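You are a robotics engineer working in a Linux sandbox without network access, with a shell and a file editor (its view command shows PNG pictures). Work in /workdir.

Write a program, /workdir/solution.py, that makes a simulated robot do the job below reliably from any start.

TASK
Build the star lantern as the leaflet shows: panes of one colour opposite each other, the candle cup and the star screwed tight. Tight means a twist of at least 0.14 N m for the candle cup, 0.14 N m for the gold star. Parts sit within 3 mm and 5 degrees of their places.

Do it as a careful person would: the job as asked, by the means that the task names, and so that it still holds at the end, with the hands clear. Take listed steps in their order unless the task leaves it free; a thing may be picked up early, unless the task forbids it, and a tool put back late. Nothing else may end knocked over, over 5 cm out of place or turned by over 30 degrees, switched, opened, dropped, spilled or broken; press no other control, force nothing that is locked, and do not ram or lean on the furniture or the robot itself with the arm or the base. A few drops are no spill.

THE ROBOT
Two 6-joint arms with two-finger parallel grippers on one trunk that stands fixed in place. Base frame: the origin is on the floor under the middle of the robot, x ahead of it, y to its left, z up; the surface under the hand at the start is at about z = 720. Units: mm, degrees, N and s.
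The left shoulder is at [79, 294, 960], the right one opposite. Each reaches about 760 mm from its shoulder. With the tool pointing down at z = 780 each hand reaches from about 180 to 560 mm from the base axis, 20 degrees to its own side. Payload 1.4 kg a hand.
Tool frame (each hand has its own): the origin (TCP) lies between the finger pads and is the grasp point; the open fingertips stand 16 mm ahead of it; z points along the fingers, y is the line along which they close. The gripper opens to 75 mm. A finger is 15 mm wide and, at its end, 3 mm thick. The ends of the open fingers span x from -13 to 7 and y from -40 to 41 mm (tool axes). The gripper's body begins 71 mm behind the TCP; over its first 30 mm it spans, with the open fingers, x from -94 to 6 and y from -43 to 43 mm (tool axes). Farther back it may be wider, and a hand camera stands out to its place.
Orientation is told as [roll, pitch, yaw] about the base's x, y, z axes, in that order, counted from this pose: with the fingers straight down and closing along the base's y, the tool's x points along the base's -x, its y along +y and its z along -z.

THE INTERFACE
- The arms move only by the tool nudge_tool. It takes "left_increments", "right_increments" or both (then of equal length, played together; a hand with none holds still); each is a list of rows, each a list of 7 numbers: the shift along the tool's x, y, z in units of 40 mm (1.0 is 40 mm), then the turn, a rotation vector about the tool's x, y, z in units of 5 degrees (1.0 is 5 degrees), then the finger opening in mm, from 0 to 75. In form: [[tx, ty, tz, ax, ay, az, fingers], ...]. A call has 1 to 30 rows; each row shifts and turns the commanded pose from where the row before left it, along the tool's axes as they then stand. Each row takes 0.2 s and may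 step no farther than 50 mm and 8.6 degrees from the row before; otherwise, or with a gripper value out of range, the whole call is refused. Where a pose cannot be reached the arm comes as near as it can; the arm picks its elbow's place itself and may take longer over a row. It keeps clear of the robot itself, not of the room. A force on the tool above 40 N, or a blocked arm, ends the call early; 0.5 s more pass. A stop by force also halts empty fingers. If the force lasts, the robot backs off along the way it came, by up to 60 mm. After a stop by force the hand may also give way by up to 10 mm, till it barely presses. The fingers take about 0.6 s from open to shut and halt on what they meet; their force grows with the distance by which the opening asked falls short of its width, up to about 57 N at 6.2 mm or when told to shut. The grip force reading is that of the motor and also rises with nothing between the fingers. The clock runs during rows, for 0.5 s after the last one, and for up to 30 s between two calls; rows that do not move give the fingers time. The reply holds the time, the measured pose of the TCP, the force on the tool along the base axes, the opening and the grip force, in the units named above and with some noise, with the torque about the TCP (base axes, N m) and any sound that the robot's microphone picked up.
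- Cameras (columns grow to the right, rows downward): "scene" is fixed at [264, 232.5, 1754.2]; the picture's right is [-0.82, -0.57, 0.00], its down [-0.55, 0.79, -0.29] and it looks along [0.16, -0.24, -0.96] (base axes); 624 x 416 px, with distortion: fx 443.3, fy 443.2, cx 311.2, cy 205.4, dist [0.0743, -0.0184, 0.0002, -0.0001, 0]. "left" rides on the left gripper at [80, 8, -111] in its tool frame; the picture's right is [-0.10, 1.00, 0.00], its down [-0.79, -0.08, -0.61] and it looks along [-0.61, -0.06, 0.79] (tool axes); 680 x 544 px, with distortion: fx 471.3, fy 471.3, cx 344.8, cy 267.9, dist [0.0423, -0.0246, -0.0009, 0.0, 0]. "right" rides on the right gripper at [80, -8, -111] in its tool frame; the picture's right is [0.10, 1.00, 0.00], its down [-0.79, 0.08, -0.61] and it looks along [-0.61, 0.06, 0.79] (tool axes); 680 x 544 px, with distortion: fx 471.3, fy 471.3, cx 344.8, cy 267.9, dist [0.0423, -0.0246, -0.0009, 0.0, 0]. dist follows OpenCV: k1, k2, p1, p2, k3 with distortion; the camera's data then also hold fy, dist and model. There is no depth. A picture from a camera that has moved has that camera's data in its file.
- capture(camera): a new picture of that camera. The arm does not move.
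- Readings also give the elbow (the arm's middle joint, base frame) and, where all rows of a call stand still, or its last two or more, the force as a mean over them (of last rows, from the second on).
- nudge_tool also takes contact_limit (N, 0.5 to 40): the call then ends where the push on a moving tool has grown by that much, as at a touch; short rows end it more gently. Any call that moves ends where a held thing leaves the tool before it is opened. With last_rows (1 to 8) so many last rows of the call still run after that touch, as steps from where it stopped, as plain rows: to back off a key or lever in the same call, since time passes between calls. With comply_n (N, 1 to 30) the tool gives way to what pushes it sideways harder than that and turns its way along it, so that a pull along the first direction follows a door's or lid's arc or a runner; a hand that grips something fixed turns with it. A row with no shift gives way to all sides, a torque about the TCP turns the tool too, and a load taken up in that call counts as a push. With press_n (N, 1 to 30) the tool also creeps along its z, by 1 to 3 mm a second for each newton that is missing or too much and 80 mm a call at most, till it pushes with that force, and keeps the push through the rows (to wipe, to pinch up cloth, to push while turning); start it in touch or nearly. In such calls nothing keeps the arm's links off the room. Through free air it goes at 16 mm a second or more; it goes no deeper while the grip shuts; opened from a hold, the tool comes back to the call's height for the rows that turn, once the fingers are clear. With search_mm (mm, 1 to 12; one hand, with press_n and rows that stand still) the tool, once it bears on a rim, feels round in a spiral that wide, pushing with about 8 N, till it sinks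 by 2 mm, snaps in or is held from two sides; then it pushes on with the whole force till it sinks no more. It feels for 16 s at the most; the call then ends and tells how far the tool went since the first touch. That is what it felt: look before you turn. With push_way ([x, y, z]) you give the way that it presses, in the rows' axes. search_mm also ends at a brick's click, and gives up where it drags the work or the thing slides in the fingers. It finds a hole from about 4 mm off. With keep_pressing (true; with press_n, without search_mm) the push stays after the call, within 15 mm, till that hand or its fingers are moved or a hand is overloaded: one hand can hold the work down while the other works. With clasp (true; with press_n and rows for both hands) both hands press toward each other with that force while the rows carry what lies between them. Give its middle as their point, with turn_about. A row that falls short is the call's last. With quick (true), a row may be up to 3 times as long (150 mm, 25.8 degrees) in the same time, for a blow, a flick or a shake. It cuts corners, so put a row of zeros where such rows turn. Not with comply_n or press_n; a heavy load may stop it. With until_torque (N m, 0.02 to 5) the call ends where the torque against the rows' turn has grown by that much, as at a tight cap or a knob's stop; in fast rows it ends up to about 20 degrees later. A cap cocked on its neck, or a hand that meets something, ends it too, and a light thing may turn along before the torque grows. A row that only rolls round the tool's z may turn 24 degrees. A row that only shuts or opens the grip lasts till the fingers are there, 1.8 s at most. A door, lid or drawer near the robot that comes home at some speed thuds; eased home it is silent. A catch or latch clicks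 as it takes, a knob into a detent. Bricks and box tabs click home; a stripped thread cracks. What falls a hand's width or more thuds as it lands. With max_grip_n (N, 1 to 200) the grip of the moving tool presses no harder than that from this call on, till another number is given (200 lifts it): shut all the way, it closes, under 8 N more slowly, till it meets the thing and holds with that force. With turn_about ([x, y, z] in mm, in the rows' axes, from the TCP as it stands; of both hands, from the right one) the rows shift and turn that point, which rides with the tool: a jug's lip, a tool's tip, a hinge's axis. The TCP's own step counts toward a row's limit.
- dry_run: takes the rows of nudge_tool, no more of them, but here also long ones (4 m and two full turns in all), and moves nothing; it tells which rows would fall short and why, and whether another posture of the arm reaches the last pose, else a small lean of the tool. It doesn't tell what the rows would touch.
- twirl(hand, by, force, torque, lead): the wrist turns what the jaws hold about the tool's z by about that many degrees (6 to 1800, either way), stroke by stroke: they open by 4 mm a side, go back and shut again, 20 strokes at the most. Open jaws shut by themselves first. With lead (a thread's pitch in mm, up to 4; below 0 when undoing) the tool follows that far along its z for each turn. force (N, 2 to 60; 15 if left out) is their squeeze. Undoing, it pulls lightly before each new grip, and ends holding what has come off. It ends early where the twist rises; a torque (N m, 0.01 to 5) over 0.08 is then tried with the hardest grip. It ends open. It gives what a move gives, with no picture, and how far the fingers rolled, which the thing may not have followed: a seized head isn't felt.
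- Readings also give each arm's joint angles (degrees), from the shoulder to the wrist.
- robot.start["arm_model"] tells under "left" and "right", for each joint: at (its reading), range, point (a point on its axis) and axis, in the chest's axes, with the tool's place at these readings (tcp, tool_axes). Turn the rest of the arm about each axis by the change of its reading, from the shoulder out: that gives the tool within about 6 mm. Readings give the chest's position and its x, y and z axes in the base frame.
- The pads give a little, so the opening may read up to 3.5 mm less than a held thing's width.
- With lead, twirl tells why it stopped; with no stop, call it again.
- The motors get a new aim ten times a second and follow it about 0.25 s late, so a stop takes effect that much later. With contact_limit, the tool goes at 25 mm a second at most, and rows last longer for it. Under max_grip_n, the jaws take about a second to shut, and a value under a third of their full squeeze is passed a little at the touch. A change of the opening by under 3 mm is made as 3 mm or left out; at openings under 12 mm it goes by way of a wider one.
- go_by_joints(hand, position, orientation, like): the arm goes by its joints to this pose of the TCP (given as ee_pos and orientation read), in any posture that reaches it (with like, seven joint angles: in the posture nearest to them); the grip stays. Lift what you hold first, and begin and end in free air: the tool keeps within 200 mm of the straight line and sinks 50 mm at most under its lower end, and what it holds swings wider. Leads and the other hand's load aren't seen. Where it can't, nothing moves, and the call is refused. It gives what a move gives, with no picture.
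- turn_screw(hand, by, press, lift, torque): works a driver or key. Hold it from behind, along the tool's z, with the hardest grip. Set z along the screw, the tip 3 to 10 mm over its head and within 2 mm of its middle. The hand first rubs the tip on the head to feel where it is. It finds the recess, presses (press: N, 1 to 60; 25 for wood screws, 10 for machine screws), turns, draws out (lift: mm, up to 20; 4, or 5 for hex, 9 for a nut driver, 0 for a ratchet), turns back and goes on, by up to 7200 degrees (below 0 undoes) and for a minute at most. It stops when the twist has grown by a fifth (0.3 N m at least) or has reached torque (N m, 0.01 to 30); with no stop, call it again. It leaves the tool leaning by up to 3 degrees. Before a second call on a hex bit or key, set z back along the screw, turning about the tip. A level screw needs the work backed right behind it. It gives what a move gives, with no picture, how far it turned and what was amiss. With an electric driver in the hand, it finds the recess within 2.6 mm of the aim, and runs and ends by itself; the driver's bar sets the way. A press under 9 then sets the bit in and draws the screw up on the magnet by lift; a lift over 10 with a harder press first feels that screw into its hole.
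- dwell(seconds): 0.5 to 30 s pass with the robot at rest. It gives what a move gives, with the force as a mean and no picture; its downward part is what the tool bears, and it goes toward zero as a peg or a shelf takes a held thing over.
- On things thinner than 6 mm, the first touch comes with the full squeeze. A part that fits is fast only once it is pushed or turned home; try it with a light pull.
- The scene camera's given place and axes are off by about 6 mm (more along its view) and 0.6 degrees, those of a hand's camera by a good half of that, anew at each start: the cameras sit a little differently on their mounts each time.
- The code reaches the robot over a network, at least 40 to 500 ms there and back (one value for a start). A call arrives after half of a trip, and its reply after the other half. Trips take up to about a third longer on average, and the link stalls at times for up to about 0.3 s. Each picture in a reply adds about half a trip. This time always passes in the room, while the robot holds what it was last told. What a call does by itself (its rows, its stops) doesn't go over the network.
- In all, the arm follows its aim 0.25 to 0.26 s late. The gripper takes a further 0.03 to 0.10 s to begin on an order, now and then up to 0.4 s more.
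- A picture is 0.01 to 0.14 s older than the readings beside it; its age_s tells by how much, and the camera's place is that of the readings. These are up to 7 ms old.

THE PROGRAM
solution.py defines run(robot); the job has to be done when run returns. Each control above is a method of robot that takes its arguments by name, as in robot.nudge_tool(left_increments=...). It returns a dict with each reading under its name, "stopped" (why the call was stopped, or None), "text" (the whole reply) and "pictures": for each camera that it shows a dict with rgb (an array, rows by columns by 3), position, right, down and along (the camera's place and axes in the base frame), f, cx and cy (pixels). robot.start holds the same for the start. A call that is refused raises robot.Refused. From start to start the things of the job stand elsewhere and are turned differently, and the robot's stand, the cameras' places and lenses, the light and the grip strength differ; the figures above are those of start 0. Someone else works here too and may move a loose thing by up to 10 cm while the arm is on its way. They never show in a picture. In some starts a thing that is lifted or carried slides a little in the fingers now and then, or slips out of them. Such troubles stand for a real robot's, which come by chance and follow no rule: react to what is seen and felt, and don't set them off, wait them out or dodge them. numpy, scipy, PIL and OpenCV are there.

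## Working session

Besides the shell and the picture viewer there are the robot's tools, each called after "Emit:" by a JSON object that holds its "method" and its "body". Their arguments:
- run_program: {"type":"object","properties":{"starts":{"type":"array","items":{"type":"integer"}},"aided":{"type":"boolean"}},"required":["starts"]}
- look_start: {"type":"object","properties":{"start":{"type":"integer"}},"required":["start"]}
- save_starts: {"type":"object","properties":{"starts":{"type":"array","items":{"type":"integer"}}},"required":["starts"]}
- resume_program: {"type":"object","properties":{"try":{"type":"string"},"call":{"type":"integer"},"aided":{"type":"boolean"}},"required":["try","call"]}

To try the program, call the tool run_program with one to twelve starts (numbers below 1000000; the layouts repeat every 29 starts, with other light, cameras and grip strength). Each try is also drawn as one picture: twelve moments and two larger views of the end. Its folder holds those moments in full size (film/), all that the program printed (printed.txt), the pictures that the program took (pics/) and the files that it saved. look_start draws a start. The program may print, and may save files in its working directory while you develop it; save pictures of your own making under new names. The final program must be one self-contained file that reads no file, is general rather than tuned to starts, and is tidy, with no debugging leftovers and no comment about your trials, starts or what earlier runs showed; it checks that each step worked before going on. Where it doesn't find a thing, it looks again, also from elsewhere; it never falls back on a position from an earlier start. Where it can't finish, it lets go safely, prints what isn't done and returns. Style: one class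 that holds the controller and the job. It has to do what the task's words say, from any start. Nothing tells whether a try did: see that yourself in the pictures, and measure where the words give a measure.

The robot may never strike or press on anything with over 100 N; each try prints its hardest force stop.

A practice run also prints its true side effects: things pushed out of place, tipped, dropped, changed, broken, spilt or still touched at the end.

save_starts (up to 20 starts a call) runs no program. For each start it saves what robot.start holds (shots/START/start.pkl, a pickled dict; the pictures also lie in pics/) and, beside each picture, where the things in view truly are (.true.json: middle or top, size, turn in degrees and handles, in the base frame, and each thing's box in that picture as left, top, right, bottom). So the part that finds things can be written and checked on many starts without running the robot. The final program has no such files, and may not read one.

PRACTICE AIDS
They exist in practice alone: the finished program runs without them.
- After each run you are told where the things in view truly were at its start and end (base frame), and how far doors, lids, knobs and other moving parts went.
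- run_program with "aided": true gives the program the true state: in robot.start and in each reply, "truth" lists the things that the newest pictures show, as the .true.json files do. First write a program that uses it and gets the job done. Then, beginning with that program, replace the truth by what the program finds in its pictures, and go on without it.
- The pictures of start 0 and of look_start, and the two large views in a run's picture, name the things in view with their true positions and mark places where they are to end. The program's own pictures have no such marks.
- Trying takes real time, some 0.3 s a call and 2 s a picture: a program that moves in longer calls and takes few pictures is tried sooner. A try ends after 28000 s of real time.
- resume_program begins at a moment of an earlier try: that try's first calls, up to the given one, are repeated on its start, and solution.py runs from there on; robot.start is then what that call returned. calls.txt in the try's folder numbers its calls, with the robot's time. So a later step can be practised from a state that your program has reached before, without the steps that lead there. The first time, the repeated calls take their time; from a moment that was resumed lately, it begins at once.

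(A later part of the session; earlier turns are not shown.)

```bash
cd /workdir; cat src/c_look* src/d_survey*
```

```text
    # ---------------------------------------------------------------- looking

    def known(self, but=()):
        skipped = [id(body) for body in but]
        return [body for body in self.things if body.pose is not None and id(body) not in skipped]

    def resting_things(self, but=()):
        return self.known([arm.held for arm in self.arms] + list(but))

    def snap(self, name):
        return self.view_of(self.robot.capture(camera=name)['pictures'][name], name)

    def look_over(self):
        """A picture of the scene camera, whose pose is known once the board has been found."""
        view = self.snap('scene')
        view.screens = [body for arm in self.arms for body in self.arm_bodies(arm, 5)]
        view.pose = view.guess = self.scene_pose if self.board else view.pose
        view.spread, view.sure = spread(0.3, 0.02), True
        return view

    def find_mount(self, arm, view):
        """Finds how the camera sits on its hand from the outline of the open fingers."""
        given = inverse(self.forward(arm, arm.joints)) @ view.pose
        lines = [(FINGER_OUTLINE + (0, arm.width / 2, 0)) * (1, sign, 1) for sign in (-1, 1)]
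        fingers = Record(shape=shape([edge for line in lines for edge in zip(line, line[1:])]), pose=np.eye(4))
        own = Record(**{**vars(view), 'pose': given, 'guess': given, 'spread': spread(2.5, 0.2),
                        'screens': [Record(shape=PALM, pose=pose(-99 * Z))]})
        score = self.match(own, [fingers], own, [given @ pose(depth * Z) for depth in range(-6, 7, 2)], 26, keep=4)
        if score > arm.mount_score:
            arm.mount, arm.mount_score = own.pose if score > 0.6 else given, score
        arm.lens = {name: vars(view)[name] for name in ('size', 'focal', 'centre', 'dist')}

    def screen(self, arm, view):
        """Tells a hand camera's view what its own fingers and the other arm hide."""
        tool = view.pose @ inverse(arm.mount)
        view.screens = [Record(shape=PALM, pose=tool, blur=2), *self.arm_bodies(self.other(arm), 4)] + [
            Record(shape=form, pose=tool @ pose(sign * arm.width / 2 * Y), blur=1.5) for sign, form in FINGERS.items()]

    def tool_doubt(self, arm, point):
        errors = self.error_map(arm, point)
        return errors @ arm.doubt @ errors.T + spread(0.4, 0.08)

    def draws(self, item, count):
        """A body's or camera's guessed pose, and others scattered as widely as the guess is doubtful."""
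        changes = self.random.multivariate_normal(np.zeros(6), item.spread, count)
        return [item.guess] + [moved(item.guess, change) for change in changes]

    def place_view(self, view, marks):
        """Fits a hand camera's pose to some bodies. Tells how surprising the result is."""
        wide = np.sqrt(view.spread.diagonal()[3:].max())
        self.match(view, marks, view, self.draws(view, 4 + int(12 * wide)), 16 + 14 * wide, self.known(marks),
                   keep=2 + int(2 * wide))
        change = difference(view.pose, view.guess)
        surprise = change @ np.linalg.solve(view.spread, change)
        view.fair = view.score > (0.45 if view.marks > 150 else 0.55) and view.marks > 20 and surprise < 20 + view.marks / 6
        return surprise

    def look(self, arm, unsure=()):
        """A picture of a hand's camera, placed by the edges of the things at rest in it.

        Things whose place is unsure are only used if the others do not suffice.
        """
        view = self.snap(arm.name)
        if arm.mount_score < 0.8 and arm.width > 60 and not arm.held:
            self.find_mount(arm, view)
        view.pose = view.guess = self.tool(arm) @ arm.mount
        view.spread = self.tool_doubt(arm, view.pose[:3, 3])
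        self.screen(arm, view)
        marks = [body for body in self.resting_things(unsure) if body.firm]
        view.sure = self.place_view(view, marks) < 60 and view.score > 0.52 and view.marks > 120
        if view.sure:
            self.learn(arm, view)
            view.fair, view.guess, view.spread = True, view.pose, 9 * view.doubt + spread(0.3, 0.05)
        elif not view.fair and unsure:
            view.spread = 3 * view.spread
            self.place_view(view, marks + [body for body in unsure if body.pose is not None])
        if not view.fair:
            view.pose = view.guess
        self.screen(arm, view)
        return view

    def stations(self, arm, point, distances, rolls):
        """Free postures from which the arm's camera sees a point above its fingers."""
        sight = arm.mount[:3, :3] @ unit(Z - 0.2 * Y)
        spots = [pose(arm.mount[:3, 3] + distance * sight) @ spun(roll, sight) for distance in distances for roll in rolls]
        headings = np.array([held_at(point, yaw, tilt) for yaw in range(-120, 121, 15) for tilt in (-25, -10, 5, 20, 32, 44, 56)])
        tools = np.concatenate([headings @ inverse(spot) for spot in spots])
        postures = self.reach(arm, tools)
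        postures, other = postures[self.leeway(postures) > 3], self.other(arm)
        bodies = self.obstacles(arm) + [body for posture in other.soon for body in self.arm_bodies(other, 12, posture)]
        return postures[self.clearance(arm, postures, bodies, 75) > 17] if len(postures) else postures

    def insight(self, arm, posture, subjects):
        """How doubtful, measured by their slack, some bodies would remain after a picture from a posture."""
        view = Record(pose=self.tool(arm, posture) @ arm.mount, spread=spread(2, 0.5), **arm.lens)
        view.guess = view.pose
        self.screen(arm, view)
        bodies = subjects + self.known(subjects)
        matches = [(view, body, mark[0], *self.traced(view, body, mark)[1:], np.full(len(mark[0]), 0.5))
                   for body, mark in zip(bodies, self.outlines(view, bodies, [], 14)) if len(mark[0])]
        for body in subjects:
            body.guess = body.pose
        self.solve(matches, [view, *subjects], 1, rounds=1)
        return sum(np.log(self.vagueness(body) + 0.3) for body in subjects)

    def tolerance(self, body):
        """Turns a body's error in base axes into shares of its slack. A leaning pane may lean a little more or less."""
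        if body.kind not in HANDLING:
            return np.eye(6)
        slack, across = np.array(HANDLING[body.kind].slack), unit(np.cross(Z, body.pose[:3, 0]))
        if body.kind != 'pane':
            return np.diag(1 / slack) @ self.in_axes(body.pose)
        slack[3] += 8 * abs(body.pose[2, 1])
        return np.diag(1 / slack) @ self.in_axes(pose(axes=np.c_[np.cross(across, Z), across, Z]))

    def vagueness(self, body):
        return np.trace(self.tolerance(body) @ body.doubt @ self.tolerance(body).T)

    def watch(self, arm, point, subjects, distances=(170, 215, 270, 330), avoid=(), steep=0, heading=None):
        """Takes an arm to where its camera will learn most about some bodies. Tells whether there was such a place.

        If it is to look along some heading, either way, the camera may lie on its side.
        """
        rolls = (0,) if heading is None else (0, 35, -35, 70, -70)
        postures = self.stations(arm, point, distances, rolls)
        if len(postures) < 12:
            postures = np.r_[postures, self.stations(arm, point, (390, 450), rolls)]
        postures = self.random.permutation(postures)
        sights = unit((self.tool(arm, postures) @ arm.mount)[:, :3, 3] - point)
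        askew = np.zeros(len(postures)) if heading is None else np.abs(np.cross(unit(sights * (1, 1, 0)), heading)[:, 2])
        fresh = (sights @ np.reshape([unit(used.pose[:3, 3] - point) for used in avoid], (-1, 3)).T < 0.93).all(1)
        postures = postures[fresh & (askew < askew[fresh].min(initial=1) + 0.33)][:70]
        costs = [self.insight(arm, posture, subjects) + np.abs(posture - arm.joints).max() / 400
                 + steep * unit(point - (self.tool(arm, posture) @ arm.mount)[:3, 3])[2] for posture in postures]
        for index in np.argsort(costs)[:4]:
            path = self.route(arm, postures[index])
            if path is not None:
                self.travel(arm, postures[index], path)
                self.open_wide(arm)
                return True
        return False

    def tint(self, view, colour):
        """How well each pixel has a part's colour, judged against the grey of the board."""
        spots = placed(self.board.pose, np.mgrid[-200:120:20, -400:401:20, 0:1].reshape(3, -1).T)
        pixels = self.project(view, spots[self.visible(view, spots, self.known())]).round().astype(int)
        if len(pixels) > 15:
            self.greys[view.name] = np.median(view.image[pixels[:, 1], pixels[:, 0]], 0)
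        grey = self.greys.get(view.name, np.full(3, 170, np.float32))
        red, green, blue = np.moveaxis(np.log(view.image / grey + 0.03), -1, 0)
        warm, yellow, lit = red - green, green - blue, ramp(np.maximum(red, green), -1.8, -1.2)
        return lit * {
            'brass': lambda: ramp(yellow, 0.42, 0.65) * ramp(warm, 0.8, 0.6) * ramp(warm, -0.05, 0.05),
            'wood': lambda: ramp(warm, 0.27, 0.35) * ramp(warm, 0.7, 0.6) * ramp(yellow, 0.15, 0.25) * ramp(yellow, 0.7, 0.55),
            'red': lambda: ramp(warm - yellow, 0.2, 0.4),
            'green': lambda: ramp(warm, -0.12, -0.25),
            'wax': lambda: ramp(blue, 0.05, 0.2) * ramp(yellow, 0.2, 0.1),
            'post': lambda: ramp(yellow, 0.06, 0.12) * ramp(yellow, 0.3, 0.22) * ramp(warm, 0.22, 0.15) * ramp(red, -0.3, 0),
            'tin': lambda: ramp(warm, 0.02, 0.05) * ramp(warm, 0.3, 0.2) * ramp(yellow, 0.25, 0.15),
        }[colour]()

    def silhouette(self, view, bodies):
        mask = np.zeros(view.image.shape[:2], np.uint8)
        for body in bodies:
            for solid in body.shape.solids:
                corners = placed(body.pose, solid)
                if ((corners - view.pose[:3, 3]) @ view.pose[:3, 2]).max() > 10:
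                    cv2.fillConvexPoly(mask, cv2.convexHull(self.project(view, corners).round().astype(np.int32)), 1)
        return mask

    def stands_out(self, view, body, tint, open_ground):
        """How much more of its colour there is within a body's silhouette than around it."""
        inside = self.silhouette(view, [body])
        width = 14 * view.focal[0] / np.linalg.norm(view.pose[:3, 3] - body.pose[:3, 3])
        around = cv2.dilate(inside, np.ones((2 * int(min(width, 30)) + 1,) * 2, np.uint8)) > inside
        inside, around = (inside > 0) & open_ground, around & open_ground
        return (tint[inside].sum() - 0.7 * tint[around].sum()) / (inside.sum() + 10)

    def levels(self, point):
        """The heights of the surfaces at or just beside a point: table, board, racks, base and a frame that lies about."""
        x, y, _ = placed(inverse(self.board.pose), point)
        levels = [] if -200 < x < 110 and abs(y) < 405 else [self.board.pose[2, 3] - 9]
        for body in self.resting_things():
            if body.kind in ('board', 'base', 'frame') and body.seat is None:
                low, high, local = body.shape.boxes.min(1), body.shape.boxes.max(1), placed(inverse(body.pose), point)
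                under = ((low - 10 < local) & (local < high + 10) & (high - low > 25))[:, :2].all(1)
                levels += list(body.pose[2, 3] + high[under, 2])
        return levels

    @staticmethod
    def ways_to_rest(part, point, step, safe=False):
        """The poses in which a part may stand or lie with its middle over a point; if safe, without rolling away."""
        way = HANDLING[part.kind]
        return [pose(point + height * Z) @ spun(yaw) @ spun(tip, X) @ spun(roll) @ pose(-part.shape.middle * Z)
                for tip, roll, height in way.stances + ([] if safe else way.falls)
                for yaw in range(0, 360 if tip % 180 else 360 // len(way.turns), step)]

    def by_colour(self, view, part, starts, radius, tint):
        """Slides a part's silhouette from each starting pose over a map of its colour. Gives the poses, best first."""
        span, found = int(radius), []
        tint = np.pad(tint.astype(np.float32) - 0.4, span)
        for start in starts:
            inside = self.silhouette(view, [Record(shape=part.shape, pose=start)])
            x, y, width, height = cv2.boundingRect(inside)
            if width:
                _, best, _, cell = cv2.minMaxLoc(cv2.matchTemplate(
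                    tint[y:y + height + 2 * span, x:x + width + 2 * span],
                    inside[y:y + height, x:x + width].astype(np.float32), cv2.TM_CCORR))
                middle = placed(start, part.shape.middle * Z)
                shifted = self.at_height(view, self.project(view, middle) + cell - span, middle[2])[0]
                found.append((best, pose(shifted - middle) @ start))
        return [entry[1] for entry in sorted(found, key=lambda entry: -entry[0])]

    def settle_on(self, view, part, starts, radius, tint, open_ground):
        """Fits a part at rest from several starting poses. Gives its merit by edges and colour, and its pose."""
        others, best, candidates = self.known([part]), (0, None), []
        if part.kind == 'star':
            part.spread = spread(5, 7)
            for part.guess in self.by_colour(view, part, starts, radius, tint * open_ground)[:8]:
                candidates += self.search(view, [part], part, self.draws(part, 10), radius / 8, others, 2)
        else:
            part.spread = spread((30, 30, 0.7), (0.4, 0.4, 30))
            for tipped in {round(start[2, 2], 2) for start in starts}:
                alike = [start for start in starts if round(start[2, 2], 2) == tipped]
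                candidates += self.search(view, [part], part, alike, radius, others, 2 + len(alike) // 12, fixed=False)
        for candidate in candidates:
            part.pose = part.guess = candidate
            self.fit([view], [part], [part], others)
            colour = 0.8 if part.kind == 'roof' else self.stands_out(view, part, tint, open_ground)
            merit = part.score * (0.5 + 0.6 * np.clip(colour, -0.3, 0.8))
            best = max(best, (merit, part.pose), key=lambda entry: entry[0])
        return best

    def find(self, view, part, near=None):
        """Looks for a loose part all over a picture: near patches of its colour, by its edges."""
        part.pose = None
        tint = self.tint(view, part.colour)
        alike = [body for body in self.known([self.board]) if body.colour == part.colour or body.kind == 'roof']
        open_ground = cv2.dilate(self.silhouette(view, alike), np.ones((3, 3), np.uint8)) == 0
        cells = np.mgrid[0:view.size[1]:3, 0:view.size[0]:3][::-1].reshape(2, -1).T
        height = min(part.shape.middle, 20)
        spots = self.at_height(view, cells, self.board.pose[2, 3] + height)
        x, y, _ = placed(inverse(self.board.pose), spots).T
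        usable = (x > -268) & (x < 125) & (np.abs(y) < 430)
        if near is not None:
            usable &= np.linalg.norm(spots - near, axis=1) < 45
        cells, spots = cells[usable], spots[usable]
        shown = self.visible(view, spots, [self.board])
        cells, spots = cells[shown], spots[shown]
        if len(spots) < 50:
            return False
        scales = view.focal[0] / np.linalg.norm(spots - view.pose[:3, 3], axis=1)
        sizes, best = np.ptp(part.shape.cloud, axis=0), (0, None)
        size, blur = sizes.max(), min(sizes[0] * np.median(scales) / 4, 15)
        strength = cv2.GaussianBlur(tint * open_ground, (0, 0), blur)
        strength = (strength - 0.7 * cv2.blur(strength, (int(10 * blur),) * 2))[cells[:, 1], cells[:, 0]]
        for _ in range(5):
            peak = strength.argmax()
            if strength[peak] < 0.03 or best[0] > 0.66:
                break
            for level in self.levels(spots[peak]):
                point = self.at_height(view, cells[peak], level + height)[0] - height * Z
                starts, radius = self.ways_to_rest(part, point, 6 if size > 100 else 15), (0.3 * size + 18) * scales[peak]
                best = max(best, self.settle_on(view, part, starts, radius, tint, open_ground), key=lambda entry: entry[0])
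                part.pose = None
            strength = strength * (np.linalg.norm(spots - spots[peak], axis=1) > 0.4 * size + 12)
        part.merit, part.pose = best if best[0] > 0.36 else (0, None)
        return part.pose is not None

    def find_board(self, view):
        """Finds the board in the scene camera's picture, and corrects that camera by it."""
        board = Record(kind='board', shape=SHAPES['board'], spread=spread((200, 200, 1), (0.01, 0.01, 2)))
        base = shape(np.r_[SHAPES['board'].edges, SHAPES['base'].edges], [pillar(65, 0, 17.7)])
        both = Record(shape=base, pose=pose((600, 0, 729)), guess=pose((600, 0, 729)), spread=board.spread)
        starts = [pose((x, y, 729)) @ spun(yaw) for x in (480, 600, 720) for y in (-180, -60, 60, 180) for yaw in (-3, 0, 3)]
        self.match(view, [both], both, starts, 40)
        view.spread = spread(5, 0.4)
        self.fit([view], [both], [both, view])
        if both.score > 0.4:
            board.pose, self.scene_pose = both.pose, view.pose
            return board

    # ---------------------------------------------------------------- finding the parts

    def survey(self):
        """Finds the board and the parts, and lets each arm find out where it truly is."""
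        self.things, self.board = [], None
        for arm in self.arms:
            self.anchor(arm)
        board = self.find_board(self.look_over())
        if board is None:
            for arm in self.arms:
                self.follow(arm, [arm.joints, arm.home])
            board = self.find_board(self.look_over())
        if board is None:
            raise Setback('the board is not to be seen')
        self.board, self.base = self.add('board', board.pose), self.add('base', board.pose)
        self.posts = [self.add('post', board.pose @ socket) for socket in RACKS['post'].sockets]
        self.panes = [self.add('pane', board.pose @ socket @ spun(1.9, X)) for socket in RACKS['pane'].sockets]
        self.go_home()
        view = self.look_over()
        self.frame, self.roof, self.candle, self.cup, self.star = loose = [
            self.add(kind) for kind in ('frame', 'roof', 'candle', 'cup', 'star')]
        for part in loose:
            self.find(view, part)
        for arm in self.arms:
            self.calibrate(arm)
        self.tell_colours(view)

    def calibrate(self, arm):
        """Looks at the board from several sides, until the arm's errors are known."""
        views = []
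        for spot in [(0, 0, 0), (-90, 170 * arm.side, 0), (-40, 60 * arm.side, 0), (-60, 0, 0), (0, 0, 0)]:
            if len(views) < 3 and self.watch(arm, placed(self.board.pose, spot), [self.base], (340, 400), views):
                view = self.look(arm, [self.star])
                views += [view] * int(view.sure)
        self.travel(arm, arm.home)

    def tell_colours(self, view):
        """Sorts the panes into two red and two green ones. If a view leaves a doubt, a hand's camera looks as well."""
        grid, arm = np.mgrid[-40:41:5, -1.5:1.6:3, 10:125:5].reshape(3, -1).T, self.arms[1]
        verdicts, views = np.zeros(4), []
        for _ in range(5):
            redness = self.tint(view, 'red') - self.tint(view, 'green')
            for number, pane in enumerate(self.panes):
                points = placed(pane.pose, grid)
                pixels = self.project(view, points[self.visible(view, points, self.known())]).round().astype(int)
                verdicts[number] += redness[pixels[:, 1], pixels[:, 0]].sum() / (len(pixels) + 25)
                pane.colour = 'red' if verdicts[number] > 0 else 'green'
            if (verdicts > 0.4).sum() == (verdicts < -0.4).sum() == 2:
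                return
            self.watch(arm, np.mean([pane.pose[:3, 3] for pane in self.panes], 0) + 80 * Z, [], (300, 360), views, steep=3)
            view = self.look(arm)
            views.append(view)
        raise Setback('the colours of the panes are not to be told')

    def locate(self, part):
        """Looks for a part: from above with the arms out of the way, then with the hands' cameras."""
        self.go_home()
        for spot in [None, None, (-120, 0), (-120, -150), (-120, 150), (20, -250), (20, 250), (-230, -100), (-230, 100), (60, 0)]:
            if spot is None:
                view = self.look_over()
            else:
                arm = self.arms[int(spot[1] <= 0)]
                if not self.watch(arm, placed(self.board.pose, (*spot, 0)), [], (300, 360), steep=3):
                    continue
                view = self.look(arm)
            if self.find(view, part) and self.inspect(part):
                return
        raise Setback(f'the {part.kind} is not to be found')

    def inspect(self, part):
        """Finds out from close by just how a part rests. Tells whether it is there."""
        believed, middle = part.pose, placed(part.pose, part.shape.middle * Z)
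        for arm in sorted(self.arms, key=lambda arm: np.linalg.norm(arm.foot - middle)):
            part.pose, part.firm, part.spread = believed, False, spread(5, 10)
            if not arm.held and self.watch(arm, middle, [part], (215, 270, 330), steep=5):
                view = self.look(arm, [part])
                if part.kind != 'star' and self.confirm(view, part):
                    return True
                if self.find(view, part, middle) and self.confirm(view, part):
                    return True
        part.pose = None
        return False
```

```bash
cd /workdir; cat src/e_choose.py src/e_grip.py
```

```text
    # ---------------------------------------------------------------- choosing grips

    @staticmethod
    def poise(postures):
        """How far postures are from a stretched elbow or a folded wrist. Below a half the joints get unsteady."""
        return np.sin(np.radians(np.minimum(postures[..., 2] + 76.2, 90))) * np.tanh(2.3 * np.cos(np.radians(postures[..., 4])))

    def ease(self, arm, tools, width, rises, bodies, fussy=False):
        """How well the arm can take some tool poses, come and go with open fingers, and rise with shut ones.

        For the finest work it is fussy about its poise.
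        """
        stages = [tools @ pose(-back * Z) for back in (20, STAND_OFF, 0)] + [lifted(tools, rise) for rise in rises]
        postures = self.reach(arm, np.array(stages))
        leeway, poise = self.leeway(postures).min(0), np.nan_to_num(self.poise(postures[2:-1]).min(0))
        room = np.where((leeway > 1) & (poise > 0.2), 8.0, 0)
        caution = [1 if body.shape.cloud is None else 0.5 for body in bodies for _ in body.shape.solids] + [1]
        for number, stage in enumerate(postures):
            fine = room > 1
            if fine.any():
                gaps = self.gaps(arm, stage[fine], bodies, width + SPARE * (number < 3))
                room[fine] = np.minimum(room[fine], 1 + ((gaps - 1) * caution).min(1))
        unsteady = 13 * (0.7 - poise) if fussy else 4 * (0.45 - poise)
        merit = 0.5 + np.sqrt(room.clip(0) / 8) + 0.5 * np.sqrt(leeway.clip(0, 20) / 20) - unsteady.clip(0)
        return np.where(room > 1, merit, -np.inf)

    def rate_grips(self, arm, parts, places, rises, wanted=slice(None), turns=None, fussy=False):
        """For each grip, how well it suits one of some parts in one or more places, and which alike turn it needs."""
        way, bodies = HANDLING[parts[0].kind], self.obstacles(arm, parts * (len(parts) == 1), partner=False)
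        turns = way.turns if turns is None else turns
        turned = places[..., None, :, :] @ turns
        scores = np.full((*turned.shape[:-2], len(way.grips)), -np.inf)
        scores[..., wanted] = self.ease(arm, turned[..., None, :, :] @ way.grips[wanted], way.width, rises, bodies, fussy)
        scores[turned[..., 2, 2] < -0.9] = -np.inf
        return scores.max(-2), turns[scores.argmax(-2)]

    @staticmethod
    def approaches(part):
        """The ways onto a seat: where the part meets the lantern and where it is let go, in the seat's frame, and a cost.

        A pane that cannot be held all the way slides the rest. One that cannot be held upright is set in leaning.
        """
        mouth = pose(HANDLING[part.kind].entry * Z)
        ways = [(mouth, np.eye(4), 0)]
        if part.kind == 'pane':
            ways += [(mouth, pose(height * Z), height / 80) for height in (8, 16, 24, 32, 45, 65, 90)]
            ways += [(mouth @ spun(lean, X),) * 2 + (2.5 + abs(lean) / 6,) for lean in (*range(8, 37, 4), -8, -12, -16)]
        return ways

    def ways_to_fit(self, parts, seat, takes):
        """For each arm, how well each grip suits the seat, by the best approach that one of the takes allows, if any."""
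        part, best = parts[0], (-np.inf,)
        way, turns = HANDLING[part.kind], np.array(all_round(12)) if part.kind == 'star' else None
        for mouth, berth, cost in self.approaches(part):
            if best[0] < 4.2 - cost:
                depth = mouth[2, 3] - berth[2, 3]
                rises = [*np.arange(0, depth + 1, 40), depth + way.gap, depth + way.hover]
                fits = [self.rate_grips(arm, parts, seat @ berth, rises, turns=turns, fussy=part.kind == 'pane') for arm in self.arms]
                direct = max((take.scores + fits[take.side][0] + way.merits).max() for take in takes)
                score = max(direct, max(scores.max() for scores, _ in fits) - 99) - cost
                best = max(best, (score, mouth, berth, fits), key=lambda entry: entry[0])
        if best[0] == -np.inf:
            raise Setback(f'the seat of the {part.kind} is out of reach')
        return best[1:]

    def ways_to_take(self, parts):
        """For each part and arm, how well each grip suits. A part that is in a hand has only the grip nearest to its own."""
        way, takes = HANDLING[parts[0].kind], []
        for side, arm in enumerate(self.arms):
            if arm.held:
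                apart = inverse(way.turns[:, None] @ way.grips) - arm.grasp
                apart = np.linalg.norm(apart[..., :3, :3], axis=(2, 3)) + np.linalg.norm(apart[..., :3, 3], axis=2) / 100
                return [Record(side=side, part=arm.held, turns=way.turns[apart.argmin(0)],
                               scores=np.where(apart.min(0) == apart.min(), 2.0, -np.inf))]
        for side, part in itertools.product((0, 1), parts):
            scores, turns = self.rate_grips(self.arms[side], [part], part.pose, [self.lift_for(part)])
            outer = np.linalg.norm((part.pose - self.base.pose)[:2, 3]) / 250 - 1 if part.kind == 'post' else 0
            takes.append(Record(side=side, part=part, scores=scores + outer, turns=turns))
        return takes

    def pair_up(self, takes, puts):
        """The best grip that serves both for taking a part and for putting it somewhere."""
        totals = [take.scores + puts[take.side][0] + HANDLING[take.part.kind].merits for take in takes]
        totals = totals + self.unrest * self.random.normal(size=np.shape(totals))
        number, index = np.unravel_index(np.argmax(totals), np.shape(totals))
        take = takes[number]
        return Record(score=totals[number][index], arm=self.arms[take.side], part=take.part, taken=take.turns[index],
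                      grip=HANDLING[take.part.kind].grips[index], turn=puts[take.side][1][index])

    def free_places(self, parts, count):
        """Random batches of poses on the board in which one of some parts may be set down well clear of other things."""
        bodies = [Record(shape=shape(solids=[solid for solid in body.shape.solids if solid[:, 2].max() > 0]), pose=body.pose)
                  for body in self.resting_things(parts * (len(parts) == 1))]
        stances = np.array(self.ways_to_rest(parts[0], self.board.pose[:3, 3], 15, safe=True))
        cloud, found = np.concatenate([*parts[0].shape.solids, parts[0].shape.cloud[::4]]), np.zeros((0, 4, 4))
        for _ in range(3000):
            places = self.random.choice(stances, 40)
            places[:, :2, 3] += self.random.uniform((-205, -380), (100, 380), (40, 2))
            points = cloud @ places[:, :3, :3].transpose(0, 2, 1) + places[:, None, :3, 3]
            x, y, z = np.moveaxis(placed(inverse(self.board.pose), points), -1, 0)
            within = (((x > -209) & (x < 118) | (z > 8)) & (np.abs(y) < 412) & (x < 130)).all(1)
            points[..., 2] = self.board.pose[2, 3] + 4
            found = np.r_[found, places[within & (self.room(points, np.zeros(len(cloud)), bodies).min(1) > 14)]]
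            while len(found) >= count:
                yield found[:count]
                found = found[count:]

    def free_sockets(self, part):
        """The poses in which a part may be stuck into an empty socket of its rack."""
        rack = RACKS.get(part.kind, Record(sockets=[]))
        return [self.board.pose @ socket @ turn for socket in rack.sockets for turn in all_round(rack.turns) if not any(
            np.linalg.norm((body.pose - self.board.pose @ socket)[:2, 3]) < 20 for body in self.resting_things())]

    def detour(self, parts, takes, fits):
        """Plans to put a part somewhere where it can be gripped anew, in a way that suits its seat."""
        way, best = HANDLING[parts[0].kind], (-np.inf, None)
        wanted = [np.isfinite([fits[side][0]] + [take.scores for take in takes if take.side == side]).any(0) for side in (0, 1)]

        def rated(places):
            return [self.rate_grips(arm, parts, places, [way.lift], mask) for arm, mask in zip(self.arms, wanted)]

        def better(places, cost):
            puts = rated(places)
            there = np.max([puts[take.side][0] + take.scores + way.merits for take in takes], (0, 2))
            onward = np.max([put[0] + fit[0] + way.merits for put, fit in zip(puts, fits)], (0, 2))
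            scores = np.minimum(there, np.where(onward > -np.inf, onward, there - 9)) - cost
            return max(best, (scores.max(), places[scores.argmax()]), key=lambda entry: entry[0])

        if not any(np.isfinite(take.scores).any() for take in takes):
            raise Setback(f'no grip reaches the {parts[0].kind}')
        sockets, batch = self.free_sockets(parts[0]), 6000 // (len(way.turns) * np.sum(wanted)) + 1
        best = better(np.array(sockets), 1) if sockets else best
        for count, places in enumerate(itertools.islice(self.free_places(parts, batch), 80 * bool(way.stances))):
            best = better(places, 0)
            if best[0] > 3.1 - count / 40:
                break
        if best[0] == -np.inf:
            raise Setback(f'there is no place to grip the {parts[0].kind} anew')
        plan = self.pair_up(takes, rated(best[1]))
        plan.score, plan.place = best[0], best[1] @ plan.turn
        return plan

    def plan(self, parts, seat):
        """Chooses a part, an arm and a grip: for the seat or, failing that, for a place where it can be gripped anew."""
        takes = self.ways_to_take(parts)
        mouth, berth, fits = self.ways_to_fit(parts, seat, takes)
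        plan = self.pair_up(takes, fits)
        plan.mouth, plan.berth, plan.place = mouth @ plan.turn, berth @ plan.turn, None
        return plan if plan.score > -np.inf else self.detour(parts, takes, fits)

    def plan_ahead(self, part):
        """Plans to move a part now if it will be hard to get at beside the finished lantern. Gives None otherwise."""
        takes, present = self.ways_to_take([part]), self.things
        future = [Record(shape=SHAPES[kind], pose=self.base.pose @ spun(90 * turn) @ SEATS[kind])
                  for kind, count in (('post', 4), ('pane', 4), ('frame', 1), ('roof', 1)) for turn in range(count)]
        try:
            self.things = [self.board, self.base, *future]
            later = self.ways_to_take([part])
            fits = self.ways_to_fit([part], self.base.pose @ SEATS[part.kind], later)[2]
            if self.pair_up(later, fits).score > 2.4:
                return None
            self.things = present + future
            return self.detour([part], takes, fits)
        except Setback:
            return None
        finally:
            self.things = present

    # ---------------------------------------------------------------- taking hold

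    def measure(self, views, part, loose=()):
        """Finds a part near its guessed pose in each view by itself, then fits it to all of them at once."""
        free, matches, best = [part, *loose], [], (0, part.pose)
        marks = free + [body for body in self.resting_things(free) if body.firm]
        shift, turn = np.sqrt([part.spread.diagonal()[:3].max(), part.spread.diagonal()[3:5].max()])
        for view in views:
            part.pose = part.guess
            distance = np.linalg.norm(view.pose[:3, 3] - placed(part.pose, part.shape.middle * Z))
            radius = 4 + 2.5 * min(shift + turn, 14) * view.focal[0] / distance
            found = self.match(view, [part], part, self.draws(part, 10), radius, self.known([part])) > 0.5
            best = max(best, (part.score * min(part.marks, 100), part.pose), key=lambda entry: entry[0])
            matches += [self.matched(view, body, own, 1) for body, own in zip(marks, self.outlines(view, marks, self.known(marks)))
                        if len(own[0]) and (found if body is part else view.fair)]
        part.pose = best[1]
        for width in (12, 4):
            self.solve(matches, [*views, *free], width)
        self.fit(views, marks, [*views, *free], self.known(marks), (2, 1.4, 1, 0.8))
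        if part.kind == 'post' and part.score > 0.6:
            self.face_grooves(views, part)

    def face_grooves(self, views, post):
        """Turns a post's model about its axis, so that its grooves lie where the views show dark lines."""
        grid, votes = np.array([[(-9.9, y, z) for z in range(22, 136, 6)] for y in (-7, -5, -1.2, 0, 1.2, 5, 7)]), np.zeros(4)
        for view, turn in itertools.product(views, range(4)):
            face = post.pose @ spun(90 * turn)
            points = placed(face, grid)
            sight = points[3, 9] - view.pose[:3, 3]
            shown = self.visible(view, points.reshape(-1, 3), self.known()).reshape(7, -1).all(0)
            if shown.sum() > 4 and view.focal[0] * (sight @ face[:3, 0]) / (sight @ sight) > 0.7:
                pixels = self.project(view, points[:, shown]).astype(np.float32)
                light = np.log(cv2.remap(view.image, pixels, None, cv2.INTER_LINEAR).sum(2) + 20)
                darkness = np.median(np.minimum(light[:2].mean(0), light[5:].mean(0)) - light[2:5].min(0))
                votes[turn] += np.clip(darkness - 0.25, -0.25, 0.5)
        post.pose = post.pose @ spun(90 * (votes + np.roll(votes, 1) + (0.15, 0, 0, 0)).argmax())

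    def confirm(self, view, part):
        """Fits a part at rest anew, close to where it was or else a little farther off. Tells whether it is there."""
        before, upright = part.pose, part.pose[2, 2] > 0.9
        doubt = {'post': spread(0.5, (0.5, 0.5, 1.5)), 'pane': spread((1.5, 1, 0.4), (1, 0.4, 1)), 'star': spread(2.5, 3.5)}
        doubt = doubt.get(part.kind if upright or part.kind == 'star' else None, spread((3, 3, 0.4), (0.3, 0.3, 3)))
        for part.spread, least in ((doubt, 0.55), (9 * doubt, 0.55), (spread(5, 8), 0.64)):
            part.guess = before
            self.measure([view], part)
            part.firm = part.score > least and part.marks > 25
            if part.firm:
                return True
        part.pose = before
        return False

    def aim(self, arm, tool, point, slack, tries=10):
        """Brings the tool to a nearby pose, with a point that rides on it within some slack."""
        goal = self.reach(arm, tool)
        if np.isnan(goal).any():
            raise Setback('out of reach')
        self.anchor(arm)
        if (np.abs(goal - arm.joints) > 1.2).any():
            self.slide(arm, tool)
        return self.trim(arm, goal, point, slack, tries)

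    def open_wide(self, arm):
        """Opens an empty hand fully if there is room, which clears its camera's view."""
        if not arm.held and arm.opening < 75 and self.clearance(arm, arm.joints[None], self.obstacles(arm), 75)[0] > 4:
            self.fingers(arm, 75)

    def come_up(self, arm, tool, width):
        """Takes the open hand to where it stands off from a grip."""
        goal = self.reach(arm, tool @ pose(-STAND_OFF * Z))
        if np.isfinite(goal).all() and self.clearance(arm, goal[None], self.obstacles(arm, partner=False), arm.opening)[0] < 10:
            self.fingers(arm, width + SPARE)
        self.travel(arm, goal)
        self.open_wide(arm)

    def take(self, arm, part, grip):
        """Grips a part, after a look at it from close by, and lifts it."""
        way, expected = HANDLING[part.kind], part.pose
        self.park(self.other(arm))
        self.come_up(arm, part.pose @ grip, way.width)
        view = self.look(arm, [part])
        shown = len(self.outlines(view, [part], self.known([part]))[0][0]) > 40
        if shown and not self.confirm(view, part):
            raise Setback(f'the {part.kind} is not where it was')
        if np.abs(difference(part.pose @ grip, expected @ grip)).max() > 9:
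            raise Setback(f'the {part.kind} has shifted')
        tool = self.tool(arm) @ arm.mount @ inverse(view.pose) @ part.pose @ grip
        self.fingers(arm, way.width + SPARE)
        self.slide(arm, lifted(tool, 1.5))
        self.aim(arm, tool, tool[:3, 3], np.diag([0.5, 0.8, 0.6, 0.6, 0.5, 0.6]) @ self.in_axes(tool))
        off = difference(np.eye(4), inverse(self.tool(arm)) @ tool)
        if np.abs(off).max() < 5:
            self.fingers(arm, 0, 60)
        part.origin = part.pose
        arm.held, arm.grasp = part, inverse(grip @ moved(np.eye(4), off * (1, 0, 1, 0, 1, 0)))
        if not -4.5 < arm.width - way.width < 3:
            self.let_go(arm)
            part.firm = False
            raise Setback(f'the grip on the {part.kind} has missed')
        flat = 0.3 if part.kind == 'pane' else 1
        arm.grasp_doubt, arm.stop = spread((1.5, 0.5 * flat, 1.5), (0.7 * flat, 2, 0.7 * flat)), None
        self.slide(arm, lifted(self.tool(arm), self.lift_for(part)))
        if part.kind != 'pane':
            self.see_grasp(arm)

    def on_lantern(self, part):
        return np.abs(placed(inverse(self.base.pose), placed(part.pose, part.shape.middle * Z))[:2]).max() < 65

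    def lift_for(self, part):
        """How far a part has to rise to come clear. A pane between the posts has to rise above them."""
        between = part.kind == 'pane' and self.on_lantern(part)
        return max(HANDLING[part.kind].lift, between * (self.base.pose[2, 3] + 166 - part.pose[2, 3]))

    def check_hold(self, arm):
        """Raises a setback if the hand has lost its part."""
        part, stop, arm.stop = arm.held, arm.stop, None
        if part and (arm.width < HANDLING[part.kind].width - 6 or 'held thing left' in str(stop)):
            arm.held, part.pose, part.firm = None, part.origin, False
            self.fingers(arm, HANDLING[part.kind].width + SPARE)
            raise Setback(f'the {part.kind} has slipped out of the hand')

    def set_down(self, arm, place):
        """Sets the held part down on the board, or sticks it into its rack."""
        part, way = arm.held, HANDLING[arm.held.kind]
        if part.kind in RACKS and place[2, 2] > 0.9:
            self.claim(arm, place[None])
            self.enter(arm, lifted(place, RACKS[part.kind].depth), None)
        else:
            self.travel(arm, self.reach(arm, lifted(place, way.lift) @ inverse(arm.grasp)))
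            self.look(arm)
            self.see_grasp(arm)
            tool = lifted(place, 5) @ inverse(arm.grasp)
            self.slide(arm, lifted(tool, 1))
            self.aim(arm, tool, tool[:3, 3], np.diag([0.2, 0.2, 0.4, 0.7, 0.7, 0.3]))
        self.slide(arm, lifted(place, -3) @ inverse(arm.grasp), 0.25)
        if part.pose[2, 3] > place[2, 3] + 10:
            self.slide(arm, lifted(self.tool(arm), way.lift))
            raise Setback(f'the {part.kind} is held up on its way down')
        self.let_go(arm)
        part.pose, arm.soon = place, []
        self.confirm(self.look(arm, [part]), part)

    @staticmethod
    def in_axes(frame):
        return np.kron(np.eye(2), frame[:3, :3].T)

    def see_grasp(self, arm):
        """Finds how the held part sits between the fingers, in the hand's own picture."""
        view, part = self.snap(arm.name), arm.held
        view.pose = self.tool(arm) @ arm.mount
        self.screen(arm, view)
        part.guess, part.spread = part.pose, self.held_spread(arm, 0)
        self.match(view, [part], part, self.draws(part, 12), 20, keep=4)
        if part.score > 0.45 and part.marks > 20:
            arm.grasp = inverse(self.tool(arm)) @ part.pose
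        self.carry_along(arm)
        return view

    def held_spread(self, arm, share=1.0):
        """How doubtful the held part's pose is: by its seat in the fingers, and by the arm's errors."""
        tool, foot = self.tool(arm), arm.held.pose[:3, 3]
        lever = np.eye(6)
        lever[:3, 3:] = np.radians(np.cross(np.eye(3), foot - tool[:3, 3])).T
        lever = lever @ self.in_axes(tool).T
        return lever @ arm.grasp_doubt @ lever.T + share * self.tool_doubt(arm, foot)

    def let_go(self, arm):
        """Opens the fingers and draws them away from the part."""
        part, arm.held = arm.held, None
        self.relax(arm)
        self.fingers(arm, HANDLING[part.kind].width + SPARE)
        self.play(arm, [arm.aimed] * 2)
        self.slide(arm, self.tool(arm) @ pose(-STAND_OFF * Z))
        self.open_wide(arm)
```

```bash
cd /workdir; cat src/f_fit.py
```

```text
    # ---------------------------------------------------------------- fitting a part

    def seat_now(self, seat, supports):
        """A seat of the base's frame, shifted and turned by as much as the parts that bear it stand off their own.

        With None for its supports, the seat is a fixed one in the robot's frame.
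        """
        seat = seat if supports is None else self.base.pose @ seat
        if not supports:
            return seat
        due = [square(5, seat[2, 3], *(self.base.pose @ body.seat)[:2, 3]) for body in supports]
        real = np.concatenate([placed(body.pose @ inverse(self.base.pose @ body.seat), top) for body, top in zip(supports, due)])
        due = np.concatenate(due)
        old, new = (points - points.mean(0) for points in (due, real))
        turn = np.degrees(np.arctan2(np.cross(old, new)[:, 2].sum(), (old * new).sum()))
        return pose(real.mean(0)) @ spun(turn) @ pose(-due.mean(0)) @ seat

    def loosen(self, supports):
        """Allows for the play of the base in its brackets, and of some parts on their seats."""
        supports = supports or []
        self.base.guess = moved(self.board.pose, np.clip(difference(self.base.pose, self.board.pose), -1.2, 1.2))
        self.base.spread = spread((0.6, 0.6, 0.03), (0.03, 0.03, 0.5))
        for body in supports:
            body.guess = self.base.pose @ body.seat
            body.spread = spread(0.3, (0.5, 0.5, 1)) if body.kind == 'post' else spread((0.8, 0.8, 0.3), (0.2, 0.2, 0.8))
        return [self.base, *supports]

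    def observe(self, arm, supports, before, shaken=0):
        """Measures the held part, and what it is to be fitted to, with both hands' cameras. Gives the other hand's view.

        An earlier measurement is taken in, if there is one. A pane's own camera sees too little of it,
        but it is known to lie flat between the fingers.
        """
        part, views = arm.held, [self.look(self.other(arm))]
        if part.kind != 'pane':
            views.append(self.look(arm))
        part.guess, part.spread = part.pose, self.held_spread(arm)
        if before:
            part.guess = self.forward(arm, arm.joints) @ before.grasp
            part.spread = 3 * (before.doubt + shaken) + spread(0.25, 0.1)
        elif part.kind == 'pane':
            normal, up = np.sign(arm.grasp[1, 1]) * Y, unit(arm.grasp[:3, 2] * (1, 0, 1))
            part.guess = self.tool(arm) @ pose(arm.grasp[:3, 3] * (1, 0, 1), np.c_[np.cross(normal, up), normal, up])
            part.spread = part.spread + spread(1.5, 0.15)
        expected = part.pose
        self.measure(views, part, self.loosen(supports))
        if part.score < 0.5:
            part.guess, part.spread = expected, 16 * self.held_spread(arm)
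            self.measure(views, part, self.loosen(supports))
        if part.score < 0.45 or part.marks < 25:
            part.pose = expected
            raise Setback(f'the {part.kind} is not seen in the hand')
        for body in self.loosen(supports):
            body.missed = body.score < 0.25 and body.marks > 60
            if body.missed:
                raise Setback(f'the {body.kind} is not as it was left')
        arm.grasp = inverse(self.tool(arm)) @ part.pose
        if part.kind == 'post' and part.pose[:3, 0] @ expected[:3, 0] < 0.7:
            raise Setback('the grooves of the post face another way')
        return views[0]

    def over_mouth(self, arm, mouth, gap):
        """The tool pose from which the shoulder alone swings the held part into a mouth, and the weights of a miss there.

        From high up, a pane's swing has to lead between the posts' tenons first.
        """
        goal = self.reach(arm, mouth @ inverse(arm.grasp))
        if np.isnan(goal).any():
            raise Setback(f'the seat of the {arm.held.kind} is out of reach with this grip')
        swing = self.jacobian(arm, goal, mouth[:3, 3])[:, 1]
        above, along_swing = self.tool(arm, goal + gap / swing[2] * np.eye(6)[1]), np.eye(6)
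        along_swing[:2, 2] = -swing[:2] / swing[2]
        if arm.held.kind == 'pane' and mouth[2, 3] > self.base.pose[2, 3] + 100:
            above = moved(above, (11 if gap > 14 else -1) * (along_swing[:3, 2] @ mouth[:3, 0]) * mouth[:3, 0])
        return above, self.tolerance(arm.held) @ along_swing

    def line_up(self, arm, mouth, supports, before, gap, enough=1.4):
        """Measures the held part and corrects it in turn, till it is ready to swing in. Gives the last measurement."""
        part = arm.held
        for attempt in range(7):
            view = self.observe(arm, supports, before)
            above, weights = self.over_mouth(arm, self.seat_now(mouth, supports), gap)
            miss = np.linalg.norm(weights @ difference(above @ arm.grasp, part.pose)) - 0.3 * attempt
            if miss < enough or attempt == 6:
                return Record(grasp=inverse(self.forward(arm, arm.joints)) @ part.pose, doubt=part.doubt, view=view,
                              ready=miss < enough)
            self.aim(arm, above, (above @ arm.grasp)[:3, 3], weights, 8)

    def bring(self, arm, mouth, supports):
        """Carries the held part over where it meets the lantern and lines it up, as seen from one side or two.

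        A pane is watched face on and then edge on.
        """
        part, way, before = arm.held, HANDLING[arm.held.kind], None
        place, pane = self.seat_now(mouth, supports), part.kind == 'pane'
        self.travel(arm, self.reach(arm, lifted(place, way.hover) @ inverse(arm.grasp)))
        view = self.look(arm)
        part.guess, part.spread = part.pose, self.held_spread(arm)
        part.doubt = part.spread
        if not pane:
            self.measure([view], part, self.loosen(supports))
            part.pose = part.guess
        for enough, heading in ((3, np.cross(Z, place[:3, 0])), (1.4, place[:3, 0])):
            if before is None or pane or self.vagueness(part) > 0.5:
                part.spread = 3 * part.doubt
                watched = self.watch(self.other(arm), part.pose[:3, 3] + 10 * Z, [part],
                                     avoid=[before.view] if before else [], heading=heading if pane else None)
                if not (watched or before or supports is None):
                    raise Setback(f'there is no place to watch the {part.kind} from')
            before = self.line_up(arm, mouth, supports, before, way.gap, enough)
        if pane and before.ready:
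            self.swing(arm, self.height_over(part, mouth, supports) - 7)
        return before

    def height_over(self, part, seat, supports):
        return part.pose[2, 3] - self.seat_now(seat, supports)[2, 3]

    def wiggles(self, arm, size):
        """Turns of single joints, to and fro, that shift the held part's foot sideways by about some millimetres."""
        part, band, turns = arm.held, self.band(arm, arm.joints), []
        effects = self.jacobian(arm, arm.joints, part.pose[:3, 3]) * np.array([1, 1, 1, 0.3, 0.3, 1.5])[:, None]
        across = unit(np.cross(Z, part.pose[:3, 0]))
        for direction in [across] if part.kind == 'pane' else [across, part.pose[:3, 0]]:
            gains = np.abs(direction @ effects[:3])
            joint = (gains / (np.linalg.norm(effects, axis=0) + 0.3) * (1, 0, 0, 1, 1, 1)).argmax()
            turn = (band[joint] + min(size / gains[joint], 2.5)) * np.eye(6)[joint]
            turns += [share * turn for share in (0.6, 0.8, 1, 1, -0.5, -0.7, -0.85, -1, -1, 0.6, 0)]
        return turns

    def swing(self, arm, depth, more=(), level=None):
        """Lowers or lifts the held part with the shoulder alone. Till below some level, it goes on by more (depth, wiggle)."""
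        part, shoulder = arm.held, np.eye(6)[1]
        rate = -self.jacobian(arm, arm.joints, part.pose[:3, 3])[2, 1]
        start, band = self.resting(arm, arm.joints), np.sign(depth) * self.band(arm, arm.joints)[1]
        turn = 0.8 * band
        for beyond, size in ((0, 0), *more):
            turns = np.linspace(turn, band + (depth + beyond) / rate, 3 if size else 2 + int(abs(depth) / 3))
            aims = [start + turn * shoulder for turn in turns]
            self.play(arm, aims + [aims[-1] + wiggle for wiggle in (self.wiggles(arm, size) if size else (0, 0))])
            self.check_hold(arm)
            turn = turns[-1]
            if more and part.pose[2, 3] < level:
                return

    def press(self, arm, force, point, steps=4):
        """Leans the joints' aims so that a point on the tool bears on what it touches with a force."""
        lean, band = self.lean(arm, arm.joints, force, point), self.band(arm, arm.joints)
        goal = self.resting(arm, arm.joints) + lean + np.clip(lean, -band, band)
        return self.play(arm, np.linspace(arm.aimed, goal, steps + 1)[1:])

    def swing_in(self, arm, mouth, supports, before):
        """Swings the lined up part down. Tells whether its foot has gone into its hole or grooves, or over its pegs.

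        A part that goes in deep tells by the readings; with a leaning pane or a thread it takes a look. A pane is not
        wiggled, as the loose posts would only follow it.
        """
        part, level, lean = arm.held, self.seat_now(mouth, supports)[2, 3], np.arccos(min(mouth[2, 2], 1))
        depth, shallow, felt, seen = part.pose[2, 3] - level, lean > 0.05 or part.kind in THREADED, 0, 2.2
        if part.kind == 'pane' and supports:
            dip = min((4.1 - 2.9 * np.cos(lean)) / np.tan(lean + 0.01) - 1.45 * np.sin(lean), 4)
            felt, seen = 0.8 * dip, 0.75 * dip - 0.85
            self.swing(arm, depth + 7.5)
        else:
            self.swing(arm, depth + (6 if shallow else 8), ((3, 2.5), (7, 4.5)), level - (4.5 if shallow else 6))
        if level - part.pose[2, 3] > 6 and not shallow:
            return True
        if level - part.pose[2, 3] < felt:
            return False
        try:
            self.observe(arm, supports, before, spread(0.8, 0.4))
        except Setback:
            return False
        off = (part.pose - self.seat_now(mouth, supports))[:3, 3]
        return off[2] < -seen and abs(off @ mouth[:3, 0]) < 3 and abs(off @ mouth[:3, 1]) < 3.5

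    def in_grooves(self, arm, posts):
        """Whether the held pane reaches into the grooves of both its posts. It pushes aside a post whose groove it has missed."""
        pane, watcher, laps = arm.held, self.other(arm), []
        across, leaning = unit(np.cross(Z, pane.pose[:3, 0])), pane.pose[2, 2] < 0.995
        doubt = spread(0.3, 0.4 + 1.6 * np.abs(across))
        for post in posts:
            post.spread = doubt
        if not self.watch(watcher, placed(self.base.pose, 135 * Z) + (pane.pose - self.base.pose)[:3, 3] * (1, 1, 0), posts,
                          heading=across):
            return True
        view = self.observe(arm, posts, None) if leaning else self.look(watcher, posts)
        for post in posts:
            upright = post.pose = post.guess = self.base.pose @ post.seat
            post.spread = doubt
            self.measure([view], post)
            laps.append(54 - abs(placed(inverse(pane.pose) @ (post.pose if post.score > 0.45 else upright), 142 * Z)[0]))
            post.pose = upright
        return min(laps) > 1 if leaning else sum(laps) > 4

    def enter(self, arm, mouth, supports):
        """Gets the held part's foot in. Where it is held up, it is lifted and tried again a little to one side."""
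        part, way = arm.held, HANDLING[arm.held.kind]
        for sides in ((0, 0.5, -0.6), (0, -0.6, 0.8), (0, 1.3, -1.3)):
            before = self.bring(arm, mouth, supports)
            for number, side in enumerate(sides * int(before.ready)):
                if number or part.kind == 'pane':
                    gap = np.clip(self.height_over(part, mouth, supports), 4, 11 if part.kind == 'pane' else 8)
                    before = self.line_up(arm, mouth @ pose(side * Y), supports, before, gap)
                if before.ready and self.swing_in(arm, mouth, supports, before):
                    return
                self.swing(arm, self.height_over(part, mouth, supports) - 8)
                before.doubt = before.doubt + spread(0.4, 0.2)
            self.swing(arm, self.height_over(part, mouth, supports) - way.hover)
        raise Setback(f'the {part.kind} does not go in')

    def lower(self, arm, berth):
        """Lowers the held part from its mouth to where it is let go, setting it right at times. Tells whether it got there."""
        part, goal = arm.held, berth @ inverse(arm.grasp)
        height, weights = part.pose[2, 3] - berth[2, 3], np.diag([1, 0.8, 0.15, 1, 1, 0.8]) @ self.in_axes(berth)
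        for rise in [*np.arange(height - 18, 12, -28), 0]:
            self.slide(arm, lifted(goal, rise))
            arrived = part.pose[2, 3] - berth[2, 3] < rise + 9
            if rise == 0 or not arrived:
                return arrived
            self.aim(arm, lifted(goal, rise), part.pose[:3, 3], weights, 3)

    def tip_up(self, arm):
        """Opens the fingers round a pane that leans in the mouths of its grooves, and eases it upright with one of them."""
        pane, tool, arm.held = arm.held, lifted(self.tool(arm), -3), None
        self.relax(arm)
        foot, outward = pane.pose[:3, 3], -unit(pane.pose[:3, 2] * (1, 1, 0))
        lean, side = np.arccos(pane.pose[2, 2]), -np.sign(tool[:3, 1] @ outward)
        wrist = (tool @ inverse(FLANGE))[:3, 3]
        tools = np.array([pose(wrist) @ spun(yaw) @ pose(-wrist) @ tool for yaw in np.arange(-40, 40, 0.25)])
        for opening, share in ((14, 0.9), (22, 0.7), (32, 0.45), (44, 0.2), (44, 0)):
            tips = (tools @ np.array([(x, side * opening / 2, 14, 1) for x in (8.5, -3)]).T)[:, :3].transpose(0, 2, 1) - foot
            misses = np.abs((tips @ outward + tips[..., 2] * np.tan(share * lean)).max(1) + 1.5)
            arm.opening = opening
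            self.slide(arm, tools[misses.argmin()], 0.3)
        self.play(arm, [arm.aimed] * 3)
        self.slide(arm, lifted(self.tool(arm), 20))

    def claim(self, arm, places):
        """Keeps the other arm out of the room that this one needs to take its part to some places and let go."""
        tools = places @ inverse(arm.grasp)
        soon = self.reach(arm, np.r_[tools, tools @ pose(-STAND_OFF * Z)])
        arm.soon = soon[self.leeway(soon) > 0]

    def fit_in(self, arm, seat, plan, supports):
        """Puts the held part on its seat and lets go."""
        part = arm.held
        self.claim(arm, self.base.pose @ seat @ np.array([plan.mouth, plan.berth]))
        self.enter(arm, seat @ plan.mouth, supports)
        berth, leaning = self.seat_now(seat @ plan.berth, supports), plan.berth[2, 2] < 0.999
        arrived = leaning or self.lower(arm, berth)
        if part.kind == 'pane' and not (arrived and self.in_grooves(arm, supports)):
            for rise in np.linspace(part.pose[2, 3] - berth[2, 3], (plan.mouth - plan.berth)[2, 3] + 25, 5)[1:]:
                self.slide(arm, lifted(berth @ inverse(arm.grasp), rise))
            raise Setback('the pane has missed its grooves')
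        if leaning:
            self.tip_up(arm)
        else:
            if plan.berth[2, 3] == 0:
                self.press(arm, -4 * Z, part.pose[:3, 3])
            self.let_go(arm)
        arm.soon = []
        self.check_seat(arm, part, seat @ plan.turn, supports)

    def sits(self, part, seat, supports, views):
        """Whether some views show a part in its place, within the play of its seat, and what bears it unshaken."""
        part.pose = part.guess = lifted(self.seat_now(seat, supports), part.gap)
        part.spread = spread((1, 1, 2), (0.7, 0.7, 15 if part.kind == 'star' else 3))
        self.measure(views, part, self.loosen(supports))
        off = np.abs(difference(part.pose, part.guess))
        return (part.score > 0.45 and part.marks > 20 and off[:3].max() < 2.5 and off[3:5 + (part.kind == 'post')].max() < 4
                and all(body.score > 0.42 for body in supports if body.marks > 50))

    def check_again(self, arm, part, supports):
        """Lets a part that was seated prove it anew."""
        seat, part.seat, part.carrier = part.seat, None, None
        self.base.riders = [rider for rider in self.base.riders if rider is not part]
        self.check_seat(arm, part, seat, supports)

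    def check_seat(self, arm, part, seat, supports):
        """Looks whether a part that has been let go sits in its place. If so, it belongs to the lantern from now on."""
        part.shape, part.pose = SHAPES.get('seated ' + part.kind, part.shape), self.seat_now(seat, supports)
        views, used = [self.look(each, [part]) for each in self.arms], []
        for watcher in [arm, self.other(arm)] * 2 + [None]:
            if self.sits(part, seat, supports, views):
                part.seat, part.carrier, part.firm, part.missed = seat, self.base, True, False
                self.base.riders.append(part)
                return
            if watcher:
                part.pose, part.spread = part.guess, spread(2, 2)
                self.watch(watcher, placed(part.pose, 1.5 * part.shape.middle * Z), [part], (215, 270, 330), used, 1.5)
                views = [self.look(watcher, [part])]
                used += views
        part.shape, part.firm = SHAPES[part.kind], False
        raise Setback(f'the {part.kind} is not on its seat')
```

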